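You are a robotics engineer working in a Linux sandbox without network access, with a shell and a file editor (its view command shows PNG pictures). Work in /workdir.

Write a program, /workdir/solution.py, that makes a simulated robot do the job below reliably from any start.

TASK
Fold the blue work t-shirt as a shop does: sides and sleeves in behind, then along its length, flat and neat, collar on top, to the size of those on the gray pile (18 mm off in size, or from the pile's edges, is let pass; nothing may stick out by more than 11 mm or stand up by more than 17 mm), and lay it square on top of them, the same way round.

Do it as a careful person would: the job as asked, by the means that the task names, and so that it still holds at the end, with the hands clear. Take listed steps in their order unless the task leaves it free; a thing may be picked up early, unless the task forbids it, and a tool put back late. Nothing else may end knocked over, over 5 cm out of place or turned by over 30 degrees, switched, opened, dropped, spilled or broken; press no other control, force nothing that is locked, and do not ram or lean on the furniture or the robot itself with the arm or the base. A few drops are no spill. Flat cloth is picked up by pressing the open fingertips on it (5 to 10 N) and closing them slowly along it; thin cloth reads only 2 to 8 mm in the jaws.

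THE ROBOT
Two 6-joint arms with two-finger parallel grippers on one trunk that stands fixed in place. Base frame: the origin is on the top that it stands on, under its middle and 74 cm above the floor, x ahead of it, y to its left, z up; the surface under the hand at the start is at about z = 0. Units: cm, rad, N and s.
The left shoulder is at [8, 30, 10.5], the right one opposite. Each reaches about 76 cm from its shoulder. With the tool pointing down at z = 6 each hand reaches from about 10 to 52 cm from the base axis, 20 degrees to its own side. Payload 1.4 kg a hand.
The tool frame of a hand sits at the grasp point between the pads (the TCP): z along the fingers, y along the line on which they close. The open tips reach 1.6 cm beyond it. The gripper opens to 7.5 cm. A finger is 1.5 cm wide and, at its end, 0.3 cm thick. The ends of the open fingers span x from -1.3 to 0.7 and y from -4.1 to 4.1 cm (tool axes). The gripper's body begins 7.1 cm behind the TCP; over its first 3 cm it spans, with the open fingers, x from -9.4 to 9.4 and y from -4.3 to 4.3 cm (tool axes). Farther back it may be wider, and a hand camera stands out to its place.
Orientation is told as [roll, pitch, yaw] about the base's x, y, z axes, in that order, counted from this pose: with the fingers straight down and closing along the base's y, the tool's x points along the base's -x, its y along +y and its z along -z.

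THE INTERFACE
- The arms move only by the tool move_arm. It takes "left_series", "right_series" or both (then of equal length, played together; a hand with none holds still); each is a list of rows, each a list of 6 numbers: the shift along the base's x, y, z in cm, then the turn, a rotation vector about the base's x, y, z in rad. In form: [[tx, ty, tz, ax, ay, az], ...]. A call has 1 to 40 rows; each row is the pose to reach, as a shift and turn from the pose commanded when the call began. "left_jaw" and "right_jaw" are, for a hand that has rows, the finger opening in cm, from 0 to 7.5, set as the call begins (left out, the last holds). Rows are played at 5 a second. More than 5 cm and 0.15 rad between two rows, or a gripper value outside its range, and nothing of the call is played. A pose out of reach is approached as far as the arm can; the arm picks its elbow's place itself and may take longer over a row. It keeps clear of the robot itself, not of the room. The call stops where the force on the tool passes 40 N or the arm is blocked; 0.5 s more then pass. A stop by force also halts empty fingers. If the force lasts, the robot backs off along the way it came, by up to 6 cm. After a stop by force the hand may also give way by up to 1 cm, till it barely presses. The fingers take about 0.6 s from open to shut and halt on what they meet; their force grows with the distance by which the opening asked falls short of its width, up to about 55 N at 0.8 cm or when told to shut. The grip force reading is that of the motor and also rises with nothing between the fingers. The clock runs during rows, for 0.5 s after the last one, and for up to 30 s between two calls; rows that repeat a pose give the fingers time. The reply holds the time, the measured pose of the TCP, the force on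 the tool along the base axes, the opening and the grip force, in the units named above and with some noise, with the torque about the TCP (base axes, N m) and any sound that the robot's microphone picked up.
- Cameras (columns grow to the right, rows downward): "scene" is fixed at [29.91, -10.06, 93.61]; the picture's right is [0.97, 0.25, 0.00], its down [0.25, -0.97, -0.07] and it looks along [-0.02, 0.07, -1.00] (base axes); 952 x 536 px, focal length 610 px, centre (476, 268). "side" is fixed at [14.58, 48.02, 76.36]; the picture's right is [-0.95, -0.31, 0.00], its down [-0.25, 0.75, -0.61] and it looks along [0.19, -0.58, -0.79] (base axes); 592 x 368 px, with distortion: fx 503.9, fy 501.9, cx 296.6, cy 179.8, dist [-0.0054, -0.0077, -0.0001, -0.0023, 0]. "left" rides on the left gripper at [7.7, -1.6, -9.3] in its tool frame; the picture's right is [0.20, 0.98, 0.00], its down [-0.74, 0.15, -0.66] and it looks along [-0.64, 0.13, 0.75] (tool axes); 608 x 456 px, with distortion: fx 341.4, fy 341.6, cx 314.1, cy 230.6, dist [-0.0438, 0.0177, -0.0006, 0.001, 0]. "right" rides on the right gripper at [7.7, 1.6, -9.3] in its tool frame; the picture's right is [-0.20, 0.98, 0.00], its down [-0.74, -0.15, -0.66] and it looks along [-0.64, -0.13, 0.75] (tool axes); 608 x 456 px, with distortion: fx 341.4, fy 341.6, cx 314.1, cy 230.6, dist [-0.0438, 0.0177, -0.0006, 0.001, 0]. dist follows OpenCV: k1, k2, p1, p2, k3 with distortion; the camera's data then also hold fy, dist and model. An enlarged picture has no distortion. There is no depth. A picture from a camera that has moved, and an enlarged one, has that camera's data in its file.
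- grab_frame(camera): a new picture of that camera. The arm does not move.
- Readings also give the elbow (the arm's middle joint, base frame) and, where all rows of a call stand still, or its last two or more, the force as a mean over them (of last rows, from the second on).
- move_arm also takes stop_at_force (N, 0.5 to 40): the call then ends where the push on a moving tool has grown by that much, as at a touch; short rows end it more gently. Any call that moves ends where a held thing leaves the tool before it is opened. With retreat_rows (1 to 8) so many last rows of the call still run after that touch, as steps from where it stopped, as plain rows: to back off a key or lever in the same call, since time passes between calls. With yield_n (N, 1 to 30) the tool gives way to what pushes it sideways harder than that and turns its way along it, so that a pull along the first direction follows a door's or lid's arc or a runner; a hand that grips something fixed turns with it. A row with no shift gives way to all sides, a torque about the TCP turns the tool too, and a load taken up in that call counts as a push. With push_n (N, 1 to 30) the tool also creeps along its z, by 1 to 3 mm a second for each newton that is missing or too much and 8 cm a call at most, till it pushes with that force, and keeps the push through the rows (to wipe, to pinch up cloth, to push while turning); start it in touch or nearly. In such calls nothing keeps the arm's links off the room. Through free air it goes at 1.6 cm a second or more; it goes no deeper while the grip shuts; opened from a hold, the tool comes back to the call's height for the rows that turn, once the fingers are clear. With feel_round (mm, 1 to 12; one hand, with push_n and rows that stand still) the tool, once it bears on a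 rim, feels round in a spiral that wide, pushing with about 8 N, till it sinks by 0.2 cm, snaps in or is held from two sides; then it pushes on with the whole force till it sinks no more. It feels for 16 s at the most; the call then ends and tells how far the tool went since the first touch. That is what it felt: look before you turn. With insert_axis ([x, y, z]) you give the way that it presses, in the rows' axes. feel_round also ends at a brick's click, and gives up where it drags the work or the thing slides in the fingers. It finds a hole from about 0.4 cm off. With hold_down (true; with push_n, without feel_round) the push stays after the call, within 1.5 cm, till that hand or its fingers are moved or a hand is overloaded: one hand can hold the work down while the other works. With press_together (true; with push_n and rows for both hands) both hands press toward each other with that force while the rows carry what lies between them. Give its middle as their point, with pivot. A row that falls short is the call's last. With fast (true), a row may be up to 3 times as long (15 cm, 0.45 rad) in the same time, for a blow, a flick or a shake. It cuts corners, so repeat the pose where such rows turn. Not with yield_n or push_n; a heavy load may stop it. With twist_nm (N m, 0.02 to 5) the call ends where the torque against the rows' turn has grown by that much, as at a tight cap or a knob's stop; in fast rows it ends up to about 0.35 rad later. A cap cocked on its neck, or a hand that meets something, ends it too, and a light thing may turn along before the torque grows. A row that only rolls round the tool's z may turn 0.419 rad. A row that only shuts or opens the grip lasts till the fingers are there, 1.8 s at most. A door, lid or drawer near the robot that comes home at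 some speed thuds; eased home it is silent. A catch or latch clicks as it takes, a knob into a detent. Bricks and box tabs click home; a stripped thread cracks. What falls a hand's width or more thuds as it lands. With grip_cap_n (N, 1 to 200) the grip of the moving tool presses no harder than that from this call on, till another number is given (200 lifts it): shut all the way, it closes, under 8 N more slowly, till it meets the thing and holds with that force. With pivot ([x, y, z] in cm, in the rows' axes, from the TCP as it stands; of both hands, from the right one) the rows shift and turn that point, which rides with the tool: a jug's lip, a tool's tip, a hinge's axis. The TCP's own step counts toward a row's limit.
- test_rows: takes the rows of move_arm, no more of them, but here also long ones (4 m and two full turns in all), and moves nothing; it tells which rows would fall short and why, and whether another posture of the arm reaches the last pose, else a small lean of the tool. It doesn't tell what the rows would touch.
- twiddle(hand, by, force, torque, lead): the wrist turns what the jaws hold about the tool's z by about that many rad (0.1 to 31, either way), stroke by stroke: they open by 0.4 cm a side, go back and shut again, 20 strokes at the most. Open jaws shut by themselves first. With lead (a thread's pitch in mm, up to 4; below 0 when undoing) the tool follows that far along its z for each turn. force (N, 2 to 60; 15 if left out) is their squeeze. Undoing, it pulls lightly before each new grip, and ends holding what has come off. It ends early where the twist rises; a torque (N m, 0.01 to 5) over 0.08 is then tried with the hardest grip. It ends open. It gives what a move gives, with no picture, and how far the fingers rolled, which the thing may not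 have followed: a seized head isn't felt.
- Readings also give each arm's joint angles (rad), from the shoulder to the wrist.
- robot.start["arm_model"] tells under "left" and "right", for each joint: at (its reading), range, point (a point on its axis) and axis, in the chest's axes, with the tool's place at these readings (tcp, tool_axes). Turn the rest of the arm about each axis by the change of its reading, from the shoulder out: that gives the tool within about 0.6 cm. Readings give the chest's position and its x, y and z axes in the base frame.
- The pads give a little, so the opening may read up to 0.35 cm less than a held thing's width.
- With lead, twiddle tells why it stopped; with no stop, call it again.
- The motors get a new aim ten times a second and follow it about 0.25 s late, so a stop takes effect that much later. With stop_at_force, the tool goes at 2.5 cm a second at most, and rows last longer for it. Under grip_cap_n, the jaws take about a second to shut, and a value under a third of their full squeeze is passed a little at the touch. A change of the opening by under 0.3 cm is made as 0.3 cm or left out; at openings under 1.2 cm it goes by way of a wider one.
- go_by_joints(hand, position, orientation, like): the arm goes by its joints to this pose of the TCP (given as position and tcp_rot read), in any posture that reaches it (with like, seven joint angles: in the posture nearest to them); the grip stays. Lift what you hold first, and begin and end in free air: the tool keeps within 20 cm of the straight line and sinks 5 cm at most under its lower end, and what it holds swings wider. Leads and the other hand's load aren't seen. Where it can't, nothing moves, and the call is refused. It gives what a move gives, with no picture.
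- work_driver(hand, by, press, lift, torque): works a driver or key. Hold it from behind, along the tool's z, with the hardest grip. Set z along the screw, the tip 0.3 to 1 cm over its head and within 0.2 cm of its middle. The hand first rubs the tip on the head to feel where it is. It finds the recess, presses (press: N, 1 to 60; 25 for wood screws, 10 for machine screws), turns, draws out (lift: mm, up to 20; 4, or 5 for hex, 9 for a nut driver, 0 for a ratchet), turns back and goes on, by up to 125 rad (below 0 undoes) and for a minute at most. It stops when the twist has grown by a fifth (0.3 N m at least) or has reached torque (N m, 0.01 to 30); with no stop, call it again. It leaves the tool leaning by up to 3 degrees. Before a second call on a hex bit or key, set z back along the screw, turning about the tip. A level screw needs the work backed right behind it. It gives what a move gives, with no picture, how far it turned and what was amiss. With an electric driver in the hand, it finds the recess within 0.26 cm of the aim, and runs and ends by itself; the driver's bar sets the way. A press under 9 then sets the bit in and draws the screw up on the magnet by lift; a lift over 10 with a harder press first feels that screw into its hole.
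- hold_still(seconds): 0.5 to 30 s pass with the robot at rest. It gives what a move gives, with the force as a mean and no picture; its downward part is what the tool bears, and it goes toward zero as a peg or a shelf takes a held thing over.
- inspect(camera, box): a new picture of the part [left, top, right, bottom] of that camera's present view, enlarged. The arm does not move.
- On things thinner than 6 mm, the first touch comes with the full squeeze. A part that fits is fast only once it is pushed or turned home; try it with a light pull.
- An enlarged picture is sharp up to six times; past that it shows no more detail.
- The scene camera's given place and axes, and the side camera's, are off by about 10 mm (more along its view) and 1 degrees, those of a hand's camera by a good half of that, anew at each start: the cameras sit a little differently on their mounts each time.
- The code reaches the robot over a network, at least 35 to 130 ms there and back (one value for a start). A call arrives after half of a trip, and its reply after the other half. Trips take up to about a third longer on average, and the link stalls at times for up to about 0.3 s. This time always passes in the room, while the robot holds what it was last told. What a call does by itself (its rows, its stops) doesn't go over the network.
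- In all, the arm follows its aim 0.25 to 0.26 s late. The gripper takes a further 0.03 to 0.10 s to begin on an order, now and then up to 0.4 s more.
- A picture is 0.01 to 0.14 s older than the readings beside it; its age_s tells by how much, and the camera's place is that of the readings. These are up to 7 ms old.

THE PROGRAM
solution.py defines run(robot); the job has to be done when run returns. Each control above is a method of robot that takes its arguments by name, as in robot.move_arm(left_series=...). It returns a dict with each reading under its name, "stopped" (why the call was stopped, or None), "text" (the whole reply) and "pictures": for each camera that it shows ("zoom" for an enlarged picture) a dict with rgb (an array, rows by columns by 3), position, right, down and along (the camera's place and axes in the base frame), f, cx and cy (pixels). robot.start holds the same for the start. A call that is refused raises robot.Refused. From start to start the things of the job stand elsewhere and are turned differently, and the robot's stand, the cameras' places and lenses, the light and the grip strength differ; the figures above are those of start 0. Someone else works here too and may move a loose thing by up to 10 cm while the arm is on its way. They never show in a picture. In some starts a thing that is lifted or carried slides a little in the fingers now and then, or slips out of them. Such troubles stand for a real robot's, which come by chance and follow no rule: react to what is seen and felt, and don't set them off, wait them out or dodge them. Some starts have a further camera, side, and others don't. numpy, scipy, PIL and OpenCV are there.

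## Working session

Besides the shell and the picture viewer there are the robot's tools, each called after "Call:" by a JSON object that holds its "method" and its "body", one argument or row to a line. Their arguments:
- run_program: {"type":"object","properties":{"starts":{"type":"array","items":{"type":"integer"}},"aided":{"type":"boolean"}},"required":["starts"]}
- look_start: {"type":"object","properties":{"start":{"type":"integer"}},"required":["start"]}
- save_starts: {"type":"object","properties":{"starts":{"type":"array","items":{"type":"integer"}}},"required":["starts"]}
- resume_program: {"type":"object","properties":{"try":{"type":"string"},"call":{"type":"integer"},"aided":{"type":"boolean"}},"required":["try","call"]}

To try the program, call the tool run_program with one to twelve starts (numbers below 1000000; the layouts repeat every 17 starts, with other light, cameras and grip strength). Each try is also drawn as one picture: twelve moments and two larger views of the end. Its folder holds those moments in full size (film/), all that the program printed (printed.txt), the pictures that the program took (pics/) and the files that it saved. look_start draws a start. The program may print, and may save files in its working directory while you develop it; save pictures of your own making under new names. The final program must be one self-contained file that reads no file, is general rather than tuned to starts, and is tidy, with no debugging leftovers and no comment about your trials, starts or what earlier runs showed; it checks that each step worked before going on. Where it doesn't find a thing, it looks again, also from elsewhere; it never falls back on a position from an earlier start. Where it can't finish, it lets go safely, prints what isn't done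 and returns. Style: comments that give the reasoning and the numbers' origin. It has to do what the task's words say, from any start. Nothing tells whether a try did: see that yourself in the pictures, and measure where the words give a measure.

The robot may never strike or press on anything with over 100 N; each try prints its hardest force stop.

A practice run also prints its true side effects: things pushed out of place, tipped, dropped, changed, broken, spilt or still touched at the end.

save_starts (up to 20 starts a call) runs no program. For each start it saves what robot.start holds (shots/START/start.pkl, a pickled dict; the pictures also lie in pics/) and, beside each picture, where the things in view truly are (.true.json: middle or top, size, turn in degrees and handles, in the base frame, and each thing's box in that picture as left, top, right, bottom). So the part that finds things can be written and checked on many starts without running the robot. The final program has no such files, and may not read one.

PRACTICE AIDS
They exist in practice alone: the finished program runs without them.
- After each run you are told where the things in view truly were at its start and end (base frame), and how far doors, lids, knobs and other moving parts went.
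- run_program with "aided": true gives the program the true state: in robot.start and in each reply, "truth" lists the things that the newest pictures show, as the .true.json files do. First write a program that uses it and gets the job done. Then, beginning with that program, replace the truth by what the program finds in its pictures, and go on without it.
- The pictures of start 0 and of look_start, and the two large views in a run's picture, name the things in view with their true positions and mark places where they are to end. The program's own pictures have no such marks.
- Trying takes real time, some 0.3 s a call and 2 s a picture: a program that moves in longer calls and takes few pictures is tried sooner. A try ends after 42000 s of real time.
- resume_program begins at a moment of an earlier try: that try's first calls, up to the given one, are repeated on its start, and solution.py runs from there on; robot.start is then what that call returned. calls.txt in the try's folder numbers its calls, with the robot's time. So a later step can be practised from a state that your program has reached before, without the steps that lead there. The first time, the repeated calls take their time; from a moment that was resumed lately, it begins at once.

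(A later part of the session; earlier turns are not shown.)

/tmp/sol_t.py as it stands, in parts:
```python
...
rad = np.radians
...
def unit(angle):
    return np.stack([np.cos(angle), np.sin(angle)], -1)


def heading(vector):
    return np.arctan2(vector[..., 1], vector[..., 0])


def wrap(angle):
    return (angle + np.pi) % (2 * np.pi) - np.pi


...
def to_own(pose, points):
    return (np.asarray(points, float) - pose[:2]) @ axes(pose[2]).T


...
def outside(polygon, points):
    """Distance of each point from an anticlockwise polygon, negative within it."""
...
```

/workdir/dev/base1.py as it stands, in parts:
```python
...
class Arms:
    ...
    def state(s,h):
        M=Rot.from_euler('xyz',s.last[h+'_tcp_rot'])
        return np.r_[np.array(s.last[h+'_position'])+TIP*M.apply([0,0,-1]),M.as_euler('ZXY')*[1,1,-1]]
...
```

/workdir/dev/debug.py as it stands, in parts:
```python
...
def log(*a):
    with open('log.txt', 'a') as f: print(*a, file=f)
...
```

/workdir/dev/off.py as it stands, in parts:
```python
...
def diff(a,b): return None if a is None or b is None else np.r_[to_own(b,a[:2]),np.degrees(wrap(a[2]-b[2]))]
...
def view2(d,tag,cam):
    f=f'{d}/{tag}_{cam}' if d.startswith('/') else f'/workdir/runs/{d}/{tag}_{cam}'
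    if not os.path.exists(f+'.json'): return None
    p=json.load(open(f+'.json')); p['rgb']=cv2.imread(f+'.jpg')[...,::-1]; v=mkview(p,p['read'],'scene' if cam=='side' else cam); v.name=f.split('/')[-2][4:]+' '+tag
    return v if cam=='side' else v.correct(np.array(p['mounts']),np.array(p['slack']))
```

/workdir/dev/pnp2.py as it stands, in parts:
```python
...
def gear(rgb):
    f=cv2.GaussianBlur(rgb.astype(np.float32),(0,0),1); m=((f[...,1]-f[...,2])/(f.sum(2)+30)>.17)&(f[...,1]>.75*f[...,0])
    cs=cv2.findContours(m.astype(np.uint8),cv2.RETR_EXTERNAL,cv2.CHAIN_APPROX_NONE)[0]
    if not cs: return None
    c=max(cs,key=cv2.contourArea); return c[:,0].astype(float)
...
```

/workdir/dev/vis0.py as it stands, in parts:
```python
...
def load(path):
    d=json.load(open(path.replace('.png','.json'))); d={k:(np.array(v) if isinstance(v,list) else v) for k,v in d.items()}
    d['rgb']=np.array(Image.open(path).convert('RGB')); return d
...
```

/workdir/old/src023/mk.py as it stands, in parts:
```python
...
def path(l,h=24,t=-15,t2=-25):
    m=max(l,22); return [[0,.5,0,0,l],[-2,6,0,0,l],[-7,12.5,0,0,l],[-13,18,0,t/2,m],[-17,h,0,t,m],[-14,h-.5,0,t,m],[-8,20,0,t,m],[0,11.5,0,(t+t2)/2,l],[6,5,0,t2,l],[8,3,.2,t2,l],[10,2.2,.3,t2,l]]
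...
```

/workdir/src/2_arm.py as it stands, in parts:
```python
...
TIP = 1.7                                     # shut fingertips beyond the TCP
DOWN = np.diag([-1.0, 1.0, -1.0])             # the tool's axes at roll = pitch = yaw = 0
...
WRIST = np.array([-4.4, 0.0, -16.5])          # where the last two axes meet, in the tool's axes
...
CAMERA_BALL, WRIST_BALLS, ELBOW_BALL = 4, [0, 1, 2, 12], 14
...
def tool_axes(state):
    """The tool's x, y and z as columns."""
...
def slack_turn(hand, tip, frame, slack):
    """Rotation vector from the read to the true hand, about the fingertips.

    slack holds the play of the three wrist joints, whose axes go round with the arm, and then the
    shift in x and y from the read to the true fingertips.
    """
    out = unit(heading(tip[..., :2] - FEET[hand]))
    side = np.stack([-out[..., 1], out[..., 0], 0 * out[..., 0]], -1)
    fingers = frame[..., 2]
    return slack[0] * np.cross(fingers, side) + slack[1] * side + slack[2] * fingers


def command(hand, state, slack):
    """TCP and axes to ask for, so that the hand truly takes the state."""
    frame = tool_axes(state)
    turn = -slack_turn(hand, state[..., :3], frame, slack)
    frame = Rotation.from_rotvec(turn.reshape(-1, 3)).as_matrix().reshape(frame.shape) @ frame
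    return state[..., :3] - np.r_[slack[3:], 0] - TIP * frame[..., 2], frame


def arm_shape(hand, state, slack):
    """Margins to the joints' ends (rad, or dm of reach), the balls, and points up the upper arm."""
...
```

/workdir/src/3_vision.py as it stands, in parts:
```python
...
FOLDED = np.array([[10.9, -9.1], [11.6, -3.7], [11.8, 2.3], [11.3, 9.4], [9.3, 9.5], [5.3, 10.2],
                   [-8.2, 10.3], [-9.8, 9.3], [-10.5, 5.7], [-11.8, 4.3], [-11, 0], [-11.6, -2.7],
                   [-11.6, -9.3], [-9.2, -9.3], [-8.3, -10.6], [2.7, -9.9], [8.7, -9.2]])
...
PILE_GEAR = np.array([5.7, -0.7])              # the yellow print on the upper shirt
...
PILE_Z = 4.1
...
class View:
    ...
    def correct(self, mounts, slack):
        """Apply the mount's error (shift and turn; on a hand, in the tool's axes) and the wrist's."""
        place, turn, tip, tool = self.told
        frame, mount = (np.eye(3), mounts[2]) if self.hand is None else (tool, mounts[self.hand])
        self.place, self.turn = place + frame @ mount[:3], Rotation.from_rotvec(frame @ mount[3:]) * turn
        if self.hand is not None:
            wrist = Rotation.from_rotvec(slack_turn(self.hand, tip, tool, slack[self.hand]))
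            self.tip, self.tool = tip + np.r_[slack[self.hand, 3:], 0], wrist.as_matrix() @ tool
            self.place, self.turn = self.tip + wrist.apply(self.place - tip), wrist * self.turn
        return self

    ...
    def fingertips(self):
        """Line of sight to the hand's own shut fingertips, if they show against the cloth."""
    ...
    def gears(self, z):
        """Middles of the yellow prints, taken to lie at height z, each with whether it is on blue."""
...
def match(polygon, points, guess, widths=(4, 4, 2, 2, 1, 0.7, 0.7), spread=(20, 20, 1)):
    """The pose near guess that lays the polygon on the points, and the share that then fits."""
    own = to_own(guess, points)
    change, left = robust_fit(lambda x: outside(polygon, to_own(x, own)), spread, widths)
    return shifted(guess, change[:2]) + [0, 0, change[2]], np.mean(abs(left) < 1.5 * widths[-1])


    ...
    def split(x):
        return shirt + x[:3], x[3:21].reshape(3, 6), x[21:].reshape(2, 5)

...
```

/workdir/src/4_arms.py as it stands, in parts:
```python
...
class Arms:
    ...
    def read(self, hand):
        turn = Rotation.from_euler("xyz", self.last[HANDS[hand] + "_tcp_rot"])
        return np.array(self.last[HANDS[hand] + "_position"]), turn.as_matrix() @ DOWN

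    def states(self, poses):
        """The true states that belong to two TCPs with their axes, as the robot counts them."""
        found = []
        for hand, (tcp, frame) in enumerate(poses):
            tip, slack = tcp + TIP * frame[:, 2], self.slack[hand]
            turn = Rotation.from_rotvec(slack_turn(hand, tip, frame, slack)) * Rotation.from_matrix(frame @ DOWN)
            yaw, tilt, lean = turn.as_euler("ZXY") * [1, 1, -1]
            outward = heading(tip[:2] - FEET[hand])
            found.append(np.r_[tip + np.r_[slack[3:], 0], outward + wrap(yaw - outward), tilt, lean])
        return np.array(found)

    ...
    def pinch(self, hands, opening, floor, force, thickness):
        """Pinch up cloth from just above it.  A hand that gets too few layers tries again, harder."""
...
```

View /workdir/runs/038_start45/film.png

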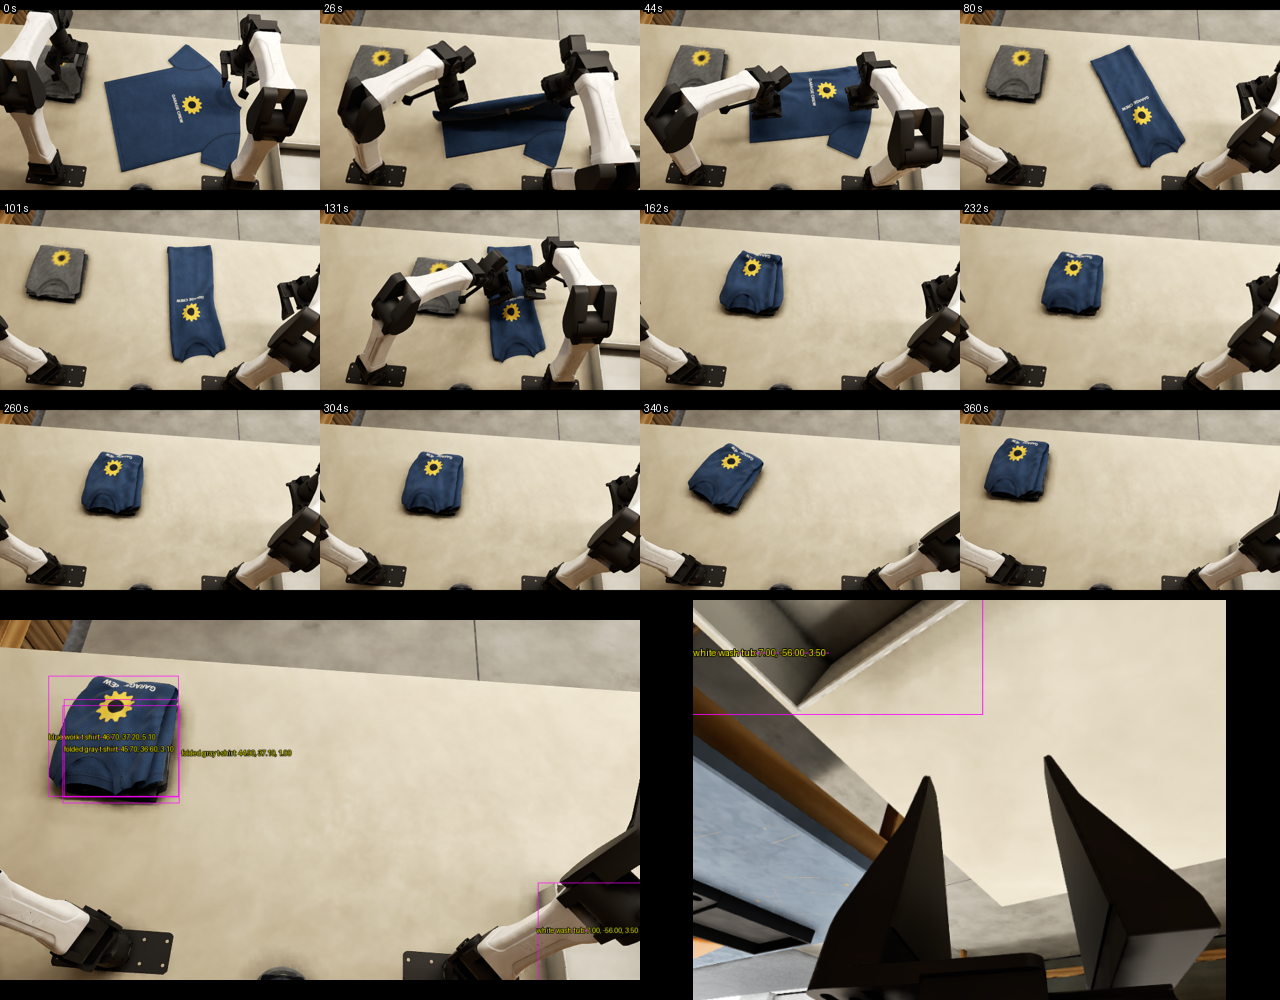

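```bash
cd /workdir; cat > dev/gpinch.py <<'EOF'
# gpinch.py RUN... : left tips at the strip's pinch, camera against the true pile, and the tops
exec(open('/workdir/dev/off.py').read())
sys.path.insert(0,'/workdir/dev'); from ev import states
np.set_printoptions(precision=1,sign=' ',floatmode='fixed')
R=[]
for r in sys.argv[1:]:
  for run in sorted(glob.glob(f'/workdir/runs/{r}_start*'),key=lambda r:int(r.split('start')[1])):
    S=states(run); L=open(run+'/log.txt').read()
    m=list(re.finditer(r'g go<set_jaws<pinch.*\n +left \[(.*?)\] \[(.*?)\].* w (\S+)\n(?: +right \[(.*?)\] \[(.*?)\].* w (\S+))?',L))
    if not m or 'e01' not in S or m[-1][4] is None: continue
    m=m[-1]; f=lambda s:np.array(s.split(),float); st=np.r_[f(m[1]),rad(f(m[2]))]; sr=np.r_[f(m[4]),rad(f(m[5]))]
    cam=arm_shape(0,st,np.zeros(5))[1][CAMERA_BALL]; t,up,lo=S['g01']; E=[S[k][0]['top_z'] for k in S if k[0]=='e']
    row=np.r_[st[2],sr[2],np.linalg.norm(st[:2]-sr[:2]),np.degrees(st[5]),cam[2]-st[2],outside(FOLDED,to_own(up,cam[None,:2]))[0],outside(FOLDED,to_own(lo,cam[None,:2]))[0],t['top_z'],E[0],min(E),10*float(m[3]),10*float(m[6])]
    R.append((row,run.split('/')[-1]))
print('zL zR gap lean camz camout(up,lo) striptop e01 mintop wL wR')
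for row,n in sorted(R,key=lambda t:t[0][5]): print(n.ljust(12),row)
EOF
timeout 300 python3 dev/gpinch.py 035 036 037 038
```

```text
zL zR gap lean camz camout(up,lo) striptop e01 mintop wL wR
036_start4   [  1.6   0.5   7.2  39.0   4.0   2.4   3.4   2.5   8.0   7.8   7.8   8.3]
038_start50  [  0.8   1.1   7.0  40.0   3.7   2.8   4.1   2.7   8.0   7.2   6.5   7.8]
038_start42  [  1.5   0.3   6.9  39.0   4.0   2.9   3.6   2.7   7.8   7.3   7.4   6.2]
037_start8   [  1.5   0.3   7.3  39.0   4.0   3.2   3.6   2.7   8.3   7.3   6.3   6.5]
035_start14  [  1.1   0.8   7.3  39.0   4.0   3.4   5.3   2.7   7.7   7.0   8.1   7.1]
037_start4   [  1.7   0.5   7.2  39.0   4.0   3.4   4.7   2.6   8.4   7.4   6.0   6.6]
038_start36  [  1.7   0.6   7.3  39.0   4.0   3.4   3.3   2.3   8.7   7.7   6.8   6.1]
036_start8   [  1.5   0.4   7.2  39.0   4.0   3.5   4.2   2.8   8.2   7.1   7.1   6.3]
037_start7   [  1.5   0.7   7.4  39.0   4.0   3.5   3.7   2.9   8.1   7.2   6.0   6.5]
038_start45  [  2.8   0.5   7.1  40.0   3.7   3.5   4.3   2.7   8.7   6.9   6.4   5.9]
038_start38  [  1.7   0.5   7.3  39.0   4.0   3.5   4.0   2.1   8.4   7.2   6.0   6.2]
035_start4   [  1.7   0.5   7.4  39.0   4.0   3.5   5.3   2.5   8.6   6.9   6.7   6.0]
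038_start48  [  1.0   0.7   7.2  39.0   4.0   3.5   4.5   2.6   8.2   7.1   6.5   6.8]
035_start10  [  2.0   0.9   7.4  40.0   3.7   3.6   4.2   2.4   7.8   7.0   6.4   6.7]
037_start6   [  2.0   0.5   7.3  39.0   4.0   3.6   4.0   2.5   8.3   7.4   7.8   6.8]
036_start0   [  1.4   0.8   7.2  39.0   4.0   3.7   3.8   2.5   7.8   7.5   6.4   6.9]
037_start10  [  1.9   0.9   7.4  39.0   4.0   3.8   4.2   2.3   8.0   7.0   6.2   8.5]
036_start7   [  1.6   0.6   7.2  39.0   4.0   3.8   4.0   2.5   7.9   7.0   5.8   6.0]
036_start12  [  1.4   0.5   7.4  38.0   4.2   3.8   3.9   2.6   8.5   7.7   6.8   6.8]
037_start2   [  1.7   0.6   7.2  40.0   3.7   3.9   3.6   2.1   9.1   7.5   6.6   5.9]
038_start39  [  0.9   0.6   7.1  39.0   4.0   4.0   4.6   2.9   7.8   7.0   7.8   6.1]
035_start2   [  1.7   0.7   7.4  39.0   4.0   4.0   4.5   2.4   8.1   7.6   6.6   8.6]
035_start12  [  1.4   0.5   7.4  39.0   4.0   4.1   4.9   2.8   7.9   7.7   6.5   6.5]
037_start0   [  1.4   0.8   7.2  39.0   4.0   4.2   4.7   2.3   7.8   7.2   7.4   8.1]
036_start6   [  2.0   0.5   7.1  39.0   4.0   4.2   4.1   2.3   8.3   7.1   6.5   6.5]
035_start5   [  0.9   0.6   7.1  39.0   3.9   4.2   5.1   2.3   7.6   7.1   6.9   7.2]
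036_start10  [  1.9   1.0   7.3  39.0   4.0   4.2   4.1   2.3   8.2   7.1   6.9   6.7]
036_start15  [  1.9   0.5   7.0  39.0   4.0   4.2   4.5   2.4   8.4   7.4   6.5   6.8]
035_start8   [  1.5   0.3   7.1  39.0   4.0   4.2   9.3   2.5   7.5   7.0   6.5   6.3]
035_start6   [  1.9   0.6   7.3  39.0   4.0   4.3   4.6   2.5   8.5   7.1   7.0   7.0]
035_start0   [  1.4   0.8   7.4  40.0   3.7   4.4   5.7   2.5   8.0   7.2   5.3   8.1]
036_start2   [  1.8   0.7   7.3  39.0   4.0   4.5   4.7   2.3   8.1   7.3   6.2   8.2]
036_start9   [  1.0   0.3   7.2  39.0   4.0   4.6   4.3   2.1   8.2   7.2   6.8   6.8]
037_start13  [  1.1   0.9   7.1  39.0   4.0   4.6   5.4   3.2   8.7   8.1   4.2   6.6]
038_start43  [  1.0   0.3   7.3  39.0   4.0   4.7   5.6   2.2   7.9   7.1   6.2   6.2]
037_start12  [  1.4   0.5   7.3  39.0   4.0   4.7   5.2   2.2   8.3   7.3   6.0   6.5]
037_start9   [  1.0   0.3   7.2  39.0   4.0   4.8   5.7   2.2   8.6   7.8   8.2   6.4]
038_start37  [  0.2   0.5   7.5  38.0   4.2   5.0   5.5   2.6   8.1   7.1   6.2   6.2]
038_start47  [  1.1   0.8   7.3  40.0   3.7   5.0   5.9   2.7   7.9   6.9   6.5   6.2]
035_start3   [  0.1   0.4   7.4  39.0   4.0   5.2   6.0   2.5   8.1   7.3   6.0   6.7]
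037_start15  [  1.9   0.5   7.1  39.0   4.0   5.3   6.1   2.7   7.9   7.2   7.6   6.1]
038_start46  [  1.5   0.5   7.1  39.0   4.0   5.4   5.8   2.3   9.0   7.7   6.2   6.8]
037_start1   [  0.3   0.6   7.2  39.0   4.0   5.4  21.6   2.5   8.3   7.2   7.0   7.5]
036_start13  [  0.9   0.9   7.3  39.0   4.0  16.6  17.1   3.2   8.4   7.9   4.2   6.6]
035_start13  [  1.1   0.9   7.2  40.0   3.7  17.9  18.9   2.9   7.8   7.3   6.3   7.5]
036_start1   [  0.2   0.6   7.2  39.0   4.0  19.3  18.3   2.3   8.5   7.3   7.0   7.5]
038_start35  [  0.3   0.6   7.2  39.0   4.0  19.7  20.6   2.8   8.9   7.9   6.3   5.9]
035_start1   [  0.3   0.6   7.3  39.0   4.0  20.9  22.0   2.8   8.2   7.4   8.6   6.0]
```

```bash
cd /workdir; cat > dev/touch.py <<'EOF'
# touch.py RUN... : read heights at each touch of the table
import sys,glob,re,numpy as np,pickle
np.set_printoptions(precision=1,sign=' ',floatmode='fixed',suppress=True,linewidth=220)
FEET=np.array([[6,30.],[6,-30]]); f=lambda s:np.array(s.replace(',',' ').split(),float); D=[]
for r in sys.argv[1:]:
  for run in sorted(glob.glob(f'/workdir/runs/{r}_start*'),key=lambda r:int(r.split('start')[1])):
    n=int(run.split('start')[1]); st=None; T=[[],[]]
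    for l in open(run+'/log.txt'):
        m=re.match(r'\[(\d+)\] (\w) (\S+) n=(\d+)',l)
        if m: st=m
        m=re.match(r' +(left|right) \[(.*?)\] \[(.*?)\] err \[(.*?)\] F \[(.*?)\]',l)
        if m and st[3].startswith('go<press') and int(st[4])>1 and st[2] in 'abcg':
            h=m[1]=='right'; p=f(m[2]); a=f(m[3]); R=np.linalg.norm(p[:2]-FEET[int(h)])
            T[h].append((st[2],R,p[2],a[2],f(m[5])[2])); D.append((int(r),n,int(h),'abcg'.index(st[2]),R,p[2],*a,*p[:2]))
    if r in sys.argv[-2:]: print('%3d %2d'%(n,n%17),' | '.join(' '.join('%s%2.0f:%4.1f'%t[:3] for t in Th) for Th in T))
np.save('/tmp/touch.npy',D)
EOF
timeout 100 python3 dev/touch.py 033 034 035 036 037 038; timeout 400 python3 dev/shape.py 038 e01,e02,e03,e04,e05,e06,e07,e08,e09
```

```text
  0  0 a35: 0.2 b27: 0.3 c38: 0.7 c47: 1.7 g54: 1.4 | a44: 0.3 b30: 0.3 c30: 0.4 c57: 1.7 g35: 0.8
  1  1 a32: 0.1 b26: 0.2 c36: 0.3 c46: 0.5 g54: 0.4 | a43: 0.1 b29: 0.1 c30: 0.4 c56: 0.9 g34: 0.6
  2  2 a42: 0.1 b31: 0.2 c42: 0.9 c48: 1.9 g55: 1.6 | a44:-0.0 b29:-0.1 c28: 0.4 c56: 0.4 g35: 0.6
  4  4 a38: 0.2 b30: 0.3 c40: 0.8 c47: 2.0 g55: 1.8 | a44: 0.0 b30:-0.1 c29: 0.4 c56: 0.3 g35: 0.5
  6  6 a53: 1.0 b46: 0.6 c55: 1.5 c48: 2.4 g54: 2.0 | a46: 0.2 b35: 0.1 c31: 0.5 c55: 0.9 g35: 0.6
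  7  7 a43: 0.1 b32: 0.1 c43: 0.8 c48: 1.8 g54: 1.5 | a45: 0.1 b31: 0.0 c30: 0.4 c57: 1.2 g35: 0.7
  8  8 a40: 0.3 b29: 0.3 c39: 0.8 c48: 1.8 g53: 1.4 | a44: 0.4 b30: 0.4 c30: 0.6 c58: 1.6 g35: 0.4
  9  9 a35: 0.2 b27: 0.3 c38: 0.6 c47: 1.2 g54: 1.0 | a44: 0.2 b29: 0.2 c29: 0.4 c57: 0.9 g35: 0.4
 10 10 a41: 0.3 b32: 0.3 c42: 0.9 c48: 2.1 g54: 1.8 | a44: 0.3 b30: 0.3 c30: 0.4 c58: 2.1 g34: 0.9
 12 12 a41: 0.1 b30: 0.1 c41: 0.7 c47: 1.8 g55: 1.4 | a46: 0.1 b31:-0.0 c31: 0.4 c57: 0.4 g35: 0.6
 13 13 a41: 0.1 b29: 0.1 c40: 0.5 c48: 1.2 g54: 1.1 | a44: 0.2 b31: 0.2 c32: 0.4 c57: 1.8 g35: 0.8
 15 15 a43: 0.3 b32: 0.2 c42: 0.9 c47: 2.0 g54: 1.8 | a43: 0.1 b29: 0.0 c30: 0.5 c57: 0.5 g35: 0.5
 35  1 a33: 0.1 b26: 0.2 c36: 0.4 c46: 0.5 g54: 0.4 | a43: 0.2 b29: 0.1 c29: 0.4 c57: 0.9 g35: 0.6
 36  2 a42: 0.1 b31: 0.2 c42: 0.8 c47: 1.9 g54: 1.7 | a44: 0.1 b29:-0.1 c29: 0.4 c56: 0.4 g35: 0.6
 37  3 a51: 0.3 b46: 0.4 c53: 1.0 c47: 0.5 g54: 0.4 | a45: 0.1 b35: 0.0 c30: 0.5 c56: 0.8 g35: 0.5
 38  4 a39: 0.2 b30: 0.3 c41: 0.8 c47: 2.0 g54: 1.8 | a45:-0.1 b31:-0.1 c29: 0.5 c57: 0.4 g35: 0.5
 39  5 a36: 0.3 b28: 0.3 c38: 0.6 c46: 1.1 g54: 1.0 | a44: 0.1 b31: 0.1 c30: 0.3 c57: 0.9 g35: 0.6
 42  8 a39: 0.3 b28: 0.3 c39: 0.8 c47: 1.7 g54: 1.4 | a44: 0.5 b30: 0.4 c30: 0.5 c58: 1.5 g35: 0.4
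 43  9 a35: 0.2 b28: 0.3 c37: 0.6 c48: 1.3 g54: 1.0 | a44: 0.2 b30: 0.2 c29: 0.5 c57: 0.9 g35: 0.4
 45 11 a35: 0.4 b29: 0.5 c40: 1.4 c48: 3.3 g54: 2.7 | a43: 0.1 b29:-0.0 c30: 0.5 c57: 0.5 g35: 0.5
 46 12 a41: 0.1 b29: 0.1 c40: 0.7 c47: 1.6 g55: 1.5 | a45: 0.0 b31:-0.1 c31: 0.5 c57: 0.4 g35: 0.5
 47 13 a42: 0.1 b29: 0.2 c41: 0.5 c48: 1.2 g53: 1.1 | a45: 0.2 b31: 0.2 c31: 0.4 c58: 1.9 g35: 0.8
 48 14 a34: 0.1 b27: 0.2 c38: 0.5 c47: 1.2 g54: 1.1 | a44: 0.2 b31: 0.1 c31: 0.4 c58: 1.3 g35: 0.7
 50 16 a41: 0.3 b30: 0.4 c41: 0.4 c47: 0.9 g54: 0.7 | a44: 0.3 b31: 0.3 c32: 0.4 c58: 2.4 g35: 1.0
w8 w3 w-3 w-8 | L W | stick back right front left | top
gray [ 19.1  20.1  20.6  20.9  23.6  20.9   1.0   1.0   0.8   0.6]
e01 [ 19.1  20.5  21.9  22.6  24.5  22.9   1.3   1.3   1.5   1.1   8.3] sd [ 0.6  0.9  0.9  0.4]
e02 [ 19.1  20.4  21.2  21.3  24.5  21.9   1.2   1.0   1.5   1.0   8.3] sd [ 0.6  0.9  0.7  0.4]
e03 [ 19.3  20.7  21.7  21.9  24.5  22.2   1.2   1.0   1.4   1.0   7.5] sd [ 0.6  0.7  0.7  0.4]
e04 [ 19.4  20.6  21.5  21.8  24.6  22.2   1.3   1.1   1.4   1.0   7.3] sd [ 0.6  0.5  0.6  0.3]
e05 [ 19.4  20.6  21.2  21.2  24.6  21.8   1.3   1.0   1.4   0.9   7.5] sd [ 0.6  0.4  0.5  0.5]
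e06 [ 19.4  20.6  21.2  21.3  24.7  21.7   1.3   1.0   1.3   0.9   7.5] sd [ 0.6  0.5  0.5  0.4]
e07 [ 19.4  20.6  21.3  21.3  24.6  21.8   1.2   1.0   1.3   0.9   7.5] sd [ 0.7  0.4  0.5  0.4]
e08 [ 19.4  20.6  21.3  21.3  24.7  21.8   1.3   1.0   1.3   0.9   7.5] sd [ 0.6  0.5  0.5  0.4]
e09 [ 19.4  20.6  21.4  21.4  24.7  21.9   1.2   1.0   1.3   0.9   7.4] sd [ 0.6  0.4  0.5  0.4]
```

```bash
cd /workdir; cat > dev/touch2.py <<'EOF'
exec(open('/workdir/dev/off.py').read())
np.set_printoptions(precision=2,sign=' ',floatmode='fixed')
D=np.load('/tmp/touch.npy'); SL={}
for r,n in set(map(tuple,D[:,:2].astype(int))):
    SL[r,n]=np.array(json.load(open(f'/workdir/runs/{r:03d}_start{n}/g01_scene.json'))['slack'])
rows=[]
for d in D:
    r,n,h,st=d[:4].astype(int); s=np.r_[d[9:11],d[5],rad(d[6:9])]; sl=SL[r,n][h]
    tcp,fr=command(h,s,sl); w=tcp+fr@WRIST; out=unit(heading(w[:2]-FEET[h])); pitch=np.arctan2(out@fr[:2,2],-fr[2,2])
    side=np.array([-out[1],out[0],0])@fr[:,2]
    b=arm_shape(h,s,sl)[1]; R=lambda p:(p[:2]-FEET[h])@out
    rows.append((r,n,h,st,d[5],np.degrees(pitch),np.degrees(np.arcsin(side)),R(s)-2,R(s)-R(b[14]),R(s)-R(b[-1]),*np.degrees(sl[:3]),*sl[3:],b[14][2],b[-1][2]))
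A=np.array(rows); np.save('/tmp/touch2.npy',A)
for h in (0,1):
  print('hand',h,'layout: slack | z(pitch) ...')
  for lay in range(17):
    B=A[(A[:,2]==h)&(A[:,1]%17==lay)]
    if not len(B): continue
    runs=sorted(set(map(tuple,B[:,:2]))); C=B[(B[:,0]==runs[-1][0])&(B[:,1]==runs[-1][1])]
    print('%2d'%lay,B[:,10:15].mean(0),'sd',B[:,11].std().round(1),' '.join('%4.1f(%3.0f,%3.0f)'%tuple(c[4:7]) for c in C))
EOF
timeout 300 python3 dev/touch2.py
```

```text
hand 0 layout: slack | z(pitch) ...
 0 [ 0.33  1.27  1.48 -0.11  0.08] sd 0.1  0.2(  1, -0)  0.3(  1, -0)  0.7( 17, 14)  1.7( 47, -8)  1.4( 36,-16)
 1 [ 0.96 -2.86 -1.02 -0.07 -0.12] sd 0.4  0.1( -4, -1)  0.2( -4, -1)  0.4( 12, 14)  0.5( 38, -9)  0.4( 30,-17)
 2 [ 1.56  2.93 -0.10 -0.00 -0.15] sd 0.0  0.1(  4, -1)  0.2(  3, -1)  0.8( 19, 12)  1.9( 48,-11)  1.7( 38,-18)
 3 [-1.56 -3.76 -0.26 -0.07 -0.23] sd 0.4  0.3( 11, -7)  0.4(  3, -0)  1.0( 12, 29)  0.5( 39, -9)  0.4( 28,-17)
 4 [ 0.95  2.43  3.71  0.03 -0.02] sd 0.1  0.2(  2, -1)  0.3(  2, -1)  0.8( 17, 15)  2.0( 48,-10)  1.8( 38,-18)
 5 [-0.96 -0.67 -1.72 -0.04 -0.03] sd 0.3  0.3(  0, -0)  0.3( -0,  1)  0.6( 15, 15)  1.1( 43, -7)  1.0( 34,-15)
 6 [ 0.53  4.50 -1.39 -0.03  0.16] sd 0.4  1.0( 16, -7)  0.6(  7, -1)  1.5( 18, 20)  2.4( 52, -5)  2.0( 40,-19)
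 7 [ 1.43  1.91 -2.06 -0.03  0.02] sd 0.1  0.1(  2, -1)  0.1(  2, -1)  0.8( 17, 13)  1.8( 47, -9)  1.5( 36,-19)
 8 [-0.62  1.41 -2.75 -0.02  0.20] sd 0.2  0.3(  1,  0)  0.3(  2, -0)  0.8( 17, 14)  1.7( 47, -7)  1.4( 36,-16)
 9 [-0.88 -0.76 -0.40 -0.07 -0.03] sd 0.2  0.2( -0,  0)  0.3( -1,  1)  0.6( 13, 15)  1.3( 43, -8)  1.0( 33,-14)
10 [ 0.88  2.24 -3.94  0.02  0.35] sd 0.0  0.3(  2, -1)  0.3(  2, -1)  0.9( 17, 14)  2.1( 48, -9)  1.8( 38,-18)
11 [ 0.28  4.44  1.02 -0.01  0.14] sd 0.0  0.4(  4,  0)  0.5(  4,  0)  1.4( 21, 13)  3.3( 53, -8)  2.7( 42,-16)
12 [ 0.66  0.45  0.83 -0.00  0.12] sd 0.4  0.1(  1, -1)  0.1(  1, -1)  0.7( 18, 12)  1.6( 47,-10)  1.5( 35,-19)
13 [ 0.98  0.16 -2.08 -0.05 -0.14] sd 0.6  0.1( -0,  0)  0.2( -1, -0)  0.5( 17, 11)  1.2( 43, -8)  1.1( 34,-15)
14 [-0.08  0.56  0.63 -0.10 -0.09] sd 0.1  0.1(  0,  0)  0.2(  0,  0)  0.5( 15, 15)  1.2( 45, -8)  1.1( 33,-18)
15 [ 1.60  1.63 -0.75  0.07  0.00] sd 0.0  0.3(  3, -1)  0.2(  2, -2)  0.9( 18, 12)  2.0( 47,-10)  1.8( 37,-17)
16 [-0.78 -1.87 -0.89 -0.06 -0.00] sd 0.0  0.3( -1,  1)  0.4( -2,  1)  0.4( 15, 14)  0.9( 42, -6)  0.7( 33,-14)
hand 1 layout: slack | z(pitch) ...
 0 [ 0.28  1.34  1.45  0.09 -0.06] sd 0.1  0.3(  2, -0)  0.3(  1, -1)  0.4(  2, -0)  1.7( 43,  2)  0.8( -3, 33)
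 1 [ 0.51 -0.68 -1.19  0.06  0.07] sd 0.2  0.2( -1, -0)  0.1( -1, -0)  0.4( -1, -0)  0.9( 43,  2)  0.6( -3, 31)
 2 [-1.31 -3.36 -0.39 -0.01  0.18] sd 0.3  0.1( -4,  0) -0.1( -4,  0)  0.4( -4,  0)  0.4( 37,  2)  0.6( -8, 32)
 3 [ 1.82 -0.46  0.63  0.03  0.26] sd 0.3  0.1(  0, -3)  0.0( -0, -2)  0.5( -2, -3)  0.8( 43,  1)  0.5( -3, 32)
 4 [ 0.74 -3.95  2.00 -0.02  0.04] sd 0.1 -0.1( -3, -1) -0.1( -4, -1)  0.5( -4, -1)  0.4( 39,  2)  0.5( -7, 31)
 5 [ 0.08 -0.63 -0.62  0.08  0.10] sd 0.1  0.1(  0, -1)  0.1( -1, -1)  0.3( -1, -1)  0.9( 42,  1)  0.6( -5, 31)
 6 [ 1.40  0.29  2.42  0.09 -0.14] sd 0.2  0.2(  2, -2)  0.1(  1, -1)  0.5( -1, -3)  0.9( 40,  1)  0.6( -2, 32)
 7 [-0.96 -0.26  3.60  0.01 -0.07] sd 0.0  0.1( -0,  1)  0.0( -0,  1)  0.4( -0,  1)  1.2( 42,  4)  0.7( -3, 34)
 8 [ 1.66  0.97 -0.26  0.01 -0.19] sd 0.3  0.5(  2, -2)  0.4(  2, -2)  0.5(  1, -2)  1.5( 45,  2)  0.4( -2, 31)
 9 [ 2.74 -0.26  2.40  0.04  0.05] sd 0.2  0.2(  0, -1)  0.2(  0, -1)  0.5(  0, -1)  0.9( 43,  3)  0.4( -5, 31)
10 [-2.11  2.67  1.73 -0.03 -0.33] sd 0.1  0.3(  3,  2)  0.3(  3,  2)  0.4(  3,  2)  2.1( 46,  6)  0.9( -1, 34)
11 [ 0.29 -3.43 -0.51  0.10  0.01] sd 0.0  0.1( -2,  0) -0.0( -3,  0)  0.5( -3,  0)  0.5( 37,  2)  0.5( -8, 32)
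12 [ 0.25 -4.39  4.20  0.00 -0.04] sd 0.1  0.0( -4,  0) -0.1( -4,  1)  0.5( -4,  0)  0.4( 38,  2)  0.5( -8, 32)
13 [-1.71  2.06 -1.43  0.05  0.09] sd 0.1  0.2(  3,  2)  0.2(  3,  2)  0.4(  3,  3)  1.9( 46,  7)  0.8( -5, 34)
14 [-0.64  1.17  1.56  0.07  0.10] sd 0.4  0.2(  1,  1)  0.1(  1,  1)  0.4(  1,  1)  1.3( 44,  4)  0.7( -2, 34)
15 [-0.15 -1.99 -1.98 -0.04  0.01] sd 0.0  0.1( -2,  0)  0.0( -2,  0)  0.5( -2,  0)  0.5( 38,  3)  0.5( -7, 32)
16 [-3.25  3.29  0.36  0.12  0.02] sd 0.0  0.3(  4,  3)  0.3(  4,  3)  0.4(  3,  3)  2.4( 49,  8)  1.0( -2, 36)
```

```bash
cd /workdir; sed -i "s/int(st\[4\])>1 and/int(st[4])==1 and/; s/\*p\[:2\]))/*p[:2],f(m[4])[2]))/" dev/touch.py; timeout 100 python3 dev/touch.py 033 034 035 036 037 038 | tail -12; cat > dev/touch3.py <<'EOF'
exec(open('/workdir/dev/off.py').read())
np.set_printoptions(precision=2,sign=' ',floatmode='fixed')
D=np.load('/tmp/touch.npy'); SL={}
for r,n in set(map(tuple,D[:,:2].astype(int))):
    SL[r,n]=np.array(json.load(open(f'/workdir/runs/{r:03d}_start{n}/g01_scene.json'))['slack'])
X=[];Y=[];K=[]
for d in D:
    r,n,h,st=d[:4].astype(int); s=np.r_[d[9:11],d[5],rad(d[6:9])]; sl=SL[r,n][h]; fr=tool_axes(s); f=fr[:,2]
    out=unit(heading(s[:2]-FEET[h])); side=np.array([-out[1],out[0],0]); R=np.linalg.norm(s[:2]-FEET[h])
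    ax=[np.cross(f,side),side,f]
    X.append([sl[0]*np.cross(ax[0],f)[2],sl[1]*np.cross(ax[1],f)[2],sl[2]*np.cross(f,fr[:,0])[2],sl[1]*(R-40),abs(np.sin(s[5])),max(out@f[:2],0),(R-40)/10,st>=2,1]); Y.append(d[5]); K.append((h,st,s[5]>.4))
X=np.array(X,float);Y=np.array(Y);K=np.array(K)
for cols in ([0,1,2,3,4,5,6,7,8],[0,1,4,5,6,7,8],[0,1,5,7,8],[0,1,4,7,8],[4,5,6,7,8]):
    b=np.linalg.lstsq(X[:,cols],Y,rcond=None)[0]; e=Y-X[:,cols]@b; print(cols,b,'rms %.2f'%e.std(),'max %.2f'%abs(e).max())
    print('    ',' '.join('%d%s%d: %.2f±%.2f'%(k[0],'abcg'[k[1]],k[2],e[(K==k).all(1)].mean(),e[(K==k).all(1)].std()) for k in np.unique(K,axis=0)))
EOF
timeout 300 python3 dev/touch3.py
```

```text
 35  1 a33: 0.1 b26: 0.2 c36: 0.1 c46: 0.3 g54: 0.3 | a43: 0.0 b29: 0.0 c29: 0.3 c57: 0.8 g35: 0.6
 36  2 a42: 0.1 b31: 0.1 c42: 0.8 c47: 2.0 | a44:-0.2 b29:-0.2 c29: 0.4 c57:-0.3 g35: 0.6
 37  3 a51: 0.1 b46: 0.3 c53: 0.7 c47: 0.3 g55: 0.2 | a45:-0.0 b35:-0.0 c30: 0.5 c56: 0.7 g35: 0.5
 38  4 a39: 0.1 b30: 0.3 c41: 0.8 c47: 2.1 | a45:-0.2 b31:-0.2 c29: 0.4 c57:-0.2 g35: 0.5
 39  5 a36: 0.2 b28: 0.4 c38: 0.5 c46: 1.1 g54: 0.9 | a44:-0.0 b31:-0.0 c30: 0.3 c57: 0.8 g35: 0.6
 42  8 a39: 0.2 b28: 0.3 c39: 0.8 c47: 1.8 g54: 1.4 | a44: 0.4 b30: 0.4 c30: 0.4 c58: 1.5 g35: 0.3
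 43  9 a35: 0.2 b28: 0.3 c37: 0.5 c48: 1.3 g54: 1.0 | a44: 0.1 b30: 0.2 c29: 0.4 c57: 0.8 g35: 0.3
 45 11 a35: 0.4 b29: 0.5 c40: 1.5 c47: 3.4 g54: 2.9 | a43:-0.1 b29:-0.0 c30: 0.5 c57: 0.2 g35: 0.5
 46 12 a41: 0.0 b29: 0.1 c40: 0.6 c47: 1.6 g55: 1.4 | a45:-0.1 b31:-0.1 c31: 0.5 c57:-0.2 g35: 0.5
 47 13 a42: 0.1 b29: 0.1 c41: 0.4 g54: 1.1 | a45: 0.1 b31: 0.1 c31: 0.3 c58: 1.9 g35: 0.8
 48 14 a34: 0.1 b27: 0.1 c38: 0.5 c47: 1.2 g54: 1.1 | a44: 0.1 b31: 0.1 c31: 0.3 c58: 1.4 g35: 0.7
 50 16 a41: 0.2 b30: 0.3 c41: 0.4 c47: 0.9 g54: 0.8 | a44: 0.2 b31: 0.2 c32: 0.4 c58: 2.5
[0, 1, 2, 3, 4, 5, 6, 7, 8] [-12.26 -28.31 -20.33  -0.05   0.48   0.84  -0.03   0.21   0.09] rms 0.17 max 0.60
     0a0: 0.04±0.09 0b0: 0.09±0.12 0c0: -0.14±0.10 0c1: 0.09±0.24 0g1: 0.05±0.17 1a0: -0.05±0.18 1b0: -0.08±0.16 1c0: 0.06±0.07 1c1: -0.07±0.18 1g1: 0.00±0.08
[0, 1, 4, 5, 6, 7, 8] [-12.39 -27.42   0.49   0.84  -0.03   0.20   0.09] rms 0.17 max 0.63
     0a0: 0.04±0.09 0b0: 0.10±0.12 0c0: -0.13±0.10 0c1: 0.09±0.23 0g1: 0.05±0.18 1a0: -0.05±0.17 1b0: -0.08±0.17 1c0: 0.06±0.07 1c1: -0.07±0.17 1g1: 0.00±0.08
[0, 1, 5, 7, 8] [-12.18 -27.45   1.08   0.33   0.10] rms 0.18 max 0.65
     0a0: 0.03±0.10 0b0: 0.11±0.12 0c0: -0.16±0.10 0c1: 0.11±0.23 0g1: 0.04±0.18 1a0: -0.08±0.17 1b0: -0.07±0.17 1c0: -0.05±0.07 1c1: -0.09±0.17 1g1: 0.13±0.08
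[0, 1, 4, 7, 8] [-13.55 -27.89   1.17   0.16   0.11] rms 0.20 max 0.72
     0a0: 0.03±0.09 0b0: 0.11±0.12 0c0: -0.12±0.09 0c1: 0.18±0.22 0g1: 0.08±0.18 1a0: -0.07±0.17 1b0: -0.07±0.18 1c0: 0.11±0.07 1c1: 0.02±0.17 1g1: -0.29±0.08
[4, 5, 6, 7, 8] [ 0.48  1.18 -0.09  0.18  0.06] rms 0.43 max 2.00
     0a0: 0.05±0.15 0b0: 0.06±0.13 0c0: -0.10±0.27 0c1: 0.23±0.70 0g1: 0.16±0.56 1a0: -0.00±0.18 1b0: -0.11±0.18 1c0: 0.05±0.07 1c1: -0.33±0.80 1g1: -0.02±0.16
```

```bash
cd /workdir; python3 - <<'EOF'
p='src/2_arm.py'; s=open(p).read()
s=s.replace('''def command(hand, state, slack):
    """TCP and axes to ask for, so that the hand truly takes the state."""
    frame = tool_axes(state)
    turn = -slack_turn(hand, state[..., :3], frame, slack)
    frame = Rotation.from_rotvec(turn.reshape(-1, 3)).as_matrix().reshape(frame.shape) @ frame
    return state[..., :3] - np.r_[slack[3:], 0] - TIP * frame[..., 2], frame
''','''def slack_shift(hand, tip, frame, slack):
    """From the read to the true fingertips, for a hand whose true axes are frame.

    The readings suit an upright hand.  As it leans, the play swings its tips about the wrist: on
    levers of 12 cm sideways and 27 cm outward, where its weight adds 0.85 cm for each rad of lean.
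    """
    outward = (frame[..., :2, 2] * unit(heading(tip[..., :2] - FEET[hand]))).sum(-1, keepdims=True)
    swing = np.cross(slack_turn(hand, tip, frame, slack[:3] * [12, 27, 0]), frame[..., 2] - DOWN[2])
    return np.r_[slack[3:], 0] + swing - np.maximum(outward, 0) * [0, 0, 0.85]


def command(hand, state, slack):
    """TCP and axes to ask for, so that the hand truly takes the state."""
    tip, frame = state[..., :3], tool_axes(state)
    turn = Rotation.from_rotvec(-slack_turn(hand, tip, frame, slack).reshape(-1, 3))
    asked = turn.as_matrix().reshape(frame.shape) @ frame
    return tip - slack_shift(hand, tip, frame, slack) - TIP * asked[..., 2], asked
''')
s=s.replace("    shift in x and y from the read to the true fingertips.\n","    shift in x and y from the read to the true fingertips of an upright hand.\n")
open(p,'w').write(s)
p='src/3_vision.py'; s=open(p).read()
s=s.replace("""            self.tip, self.tool = tip + np.r_[slack[self.hand, 3:], 0], wrist.as_matrix() @ tool
""","""            self.tool = wrist.as_matrix() @ tool
            self.tip = tip + slack_shift(self.hand, tip, self.tool, slack[self.hand])
""")
open(p,'w').write(s)
p='src/4_arms.py'; s=open(p).read()
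old=s[s.index("            turn = Rotation.from_rotvec(slack_turn(hand, tip, frame, slack)) * Rotation"):s.index("        return np.array(found)")]
s=s.replace(old,'''            frame = Rotation.from_rotvec(slack_turn(hand, tip, frame, slack)).as_matrix() @ frame
            yaw, tilt, lean = Rotation.from_matrix(frame @ DOWN).as_euler("ZXY") * [1, 1, -1]
            outward = heading(tip[:2] - FEET[hand])
            found.append(np.r_[tip + slack_shift(hand, tip, frame, slack), outward + wrap(yaw - outward), tilt, lean])
''')
open(p,'w').write(s)
EOF
cat > dev/gear.py <<'EOF'
# gear.py RUN... : the print against the rim's fit, and both against the truth
exec(open('/workdir/dev/off.py').read())
sys.path.insert(0,'/workdir/dev'); from ev import states
np.set_printoptions(precision=1,sign=' ',floatmode='fixed'); R=[]
for r in sys.argv[1:]:
  for run in sorted(glob.glob(f'/workdir/runs/{r}_start*'),key=lambda r:int(r.split('start')[1])):
    S=states(run); L=open(run+'/log.txt').read(); q=sorted(os.path.basename(f)[:3] for f in glob.glob(run+'/q*_scene.json'))[-1]
    est=np.array(re.findall(r'^pile \[(.*?)\]',L,re.M)[-1].split(),float); est[2]=rad(est[2]); v=view2(run,q,'scene'); t,up,lo=S['g01']
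    g=[m for m,b in v.gears(PILE_Z) if not b]
    if not g: print(run,'no gear'); continue
    row=np.r_[to_own(est,g[0])-PILE_GEAR,diff(est,up),to_own(up,g[0])-PILE_GEAR,diff(lo,up)]; R.append(row)
    if abs(row[:2]).max()>.5 or abs(row[4])>2.5: print(run[-11:],row)
R=np.array(R); print('gear-fit | fit-true | gear-true | lo-up'); print(np.round(R.mean(0),2).tolist(),np.round(R.std(0),2).tolist(),sep='\n')
print(np.polyfit(R[:,8],R[:,1],1).tolist(),np.corrcoef(R[:,8],R[:,1])[0,1],np.polyfit(R[:,9],R[:,4],1).tolist())
EOF
timeout 500 python3 dev/gear.py 035 036 037 038
```

```text
/035_start1 [  0.4  -0.1   2.3 -16.3  16.7   2.7 -14.5  -1.1   1.0   1.0]
/035_start8 [ 0.5 -1.0 -0.3  0.2  3.2  0.3 -0.4 -1.5  6.8 15.0]
035_start10 [ 0.4  0.0  0.3 -0.2 -2.5  0.7 -0.4 -1.4  0.5  0.0]
035_start13 [  0.5  -0.3  -0.9 -13.1  11.3  -0.4 -12.2  -0.9   0.8  -1.0]
035_start14 [ 0.5 -0.8 -0.9  0.8  2.5 -0.3  0.3 -0.8  1.9  1.0]
/036_start1 [  0.3  -0.2  -8.3 -15.4 -14.6  -8.3 -17.0  -1.1  -0.7  -2.0]
/037_start8 [ 0.4 -1.0 -0.3  0.3  3.1  0.2 -0.3 -1.5  1.1  6.0]
038_start35 [  0.4  -0.1  -1.8 -16.4   7.9  -1.3 -15.6  -1.0   0.7  -1.0]
038_start39 [ 0.4 -0.5 -0.3  1.0  0.6  0.1  0.5 -1.0  0.8  2.0]
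038_start50 [ 0.4 -1.4 -0.1  1.7  2.7  0.3  0.7 -1.7  2.1  8.0]
gear-fit | fit-true | gear-true | lo-up
[0.38, -0.19, -0.75, -1.4, 0.58, -0.37, -1.53, -0.91, 1.0, 0.23]
[0.08, 0.3, 1.37, 4.64, 3.89, 1.42, 4.5, 0.31, 2.4, 3.02]
[-0.031304876489890894, -0.15917911994611506] -0.2519001050261503 [0.26523257471373657, 0.5156758682947696]
```

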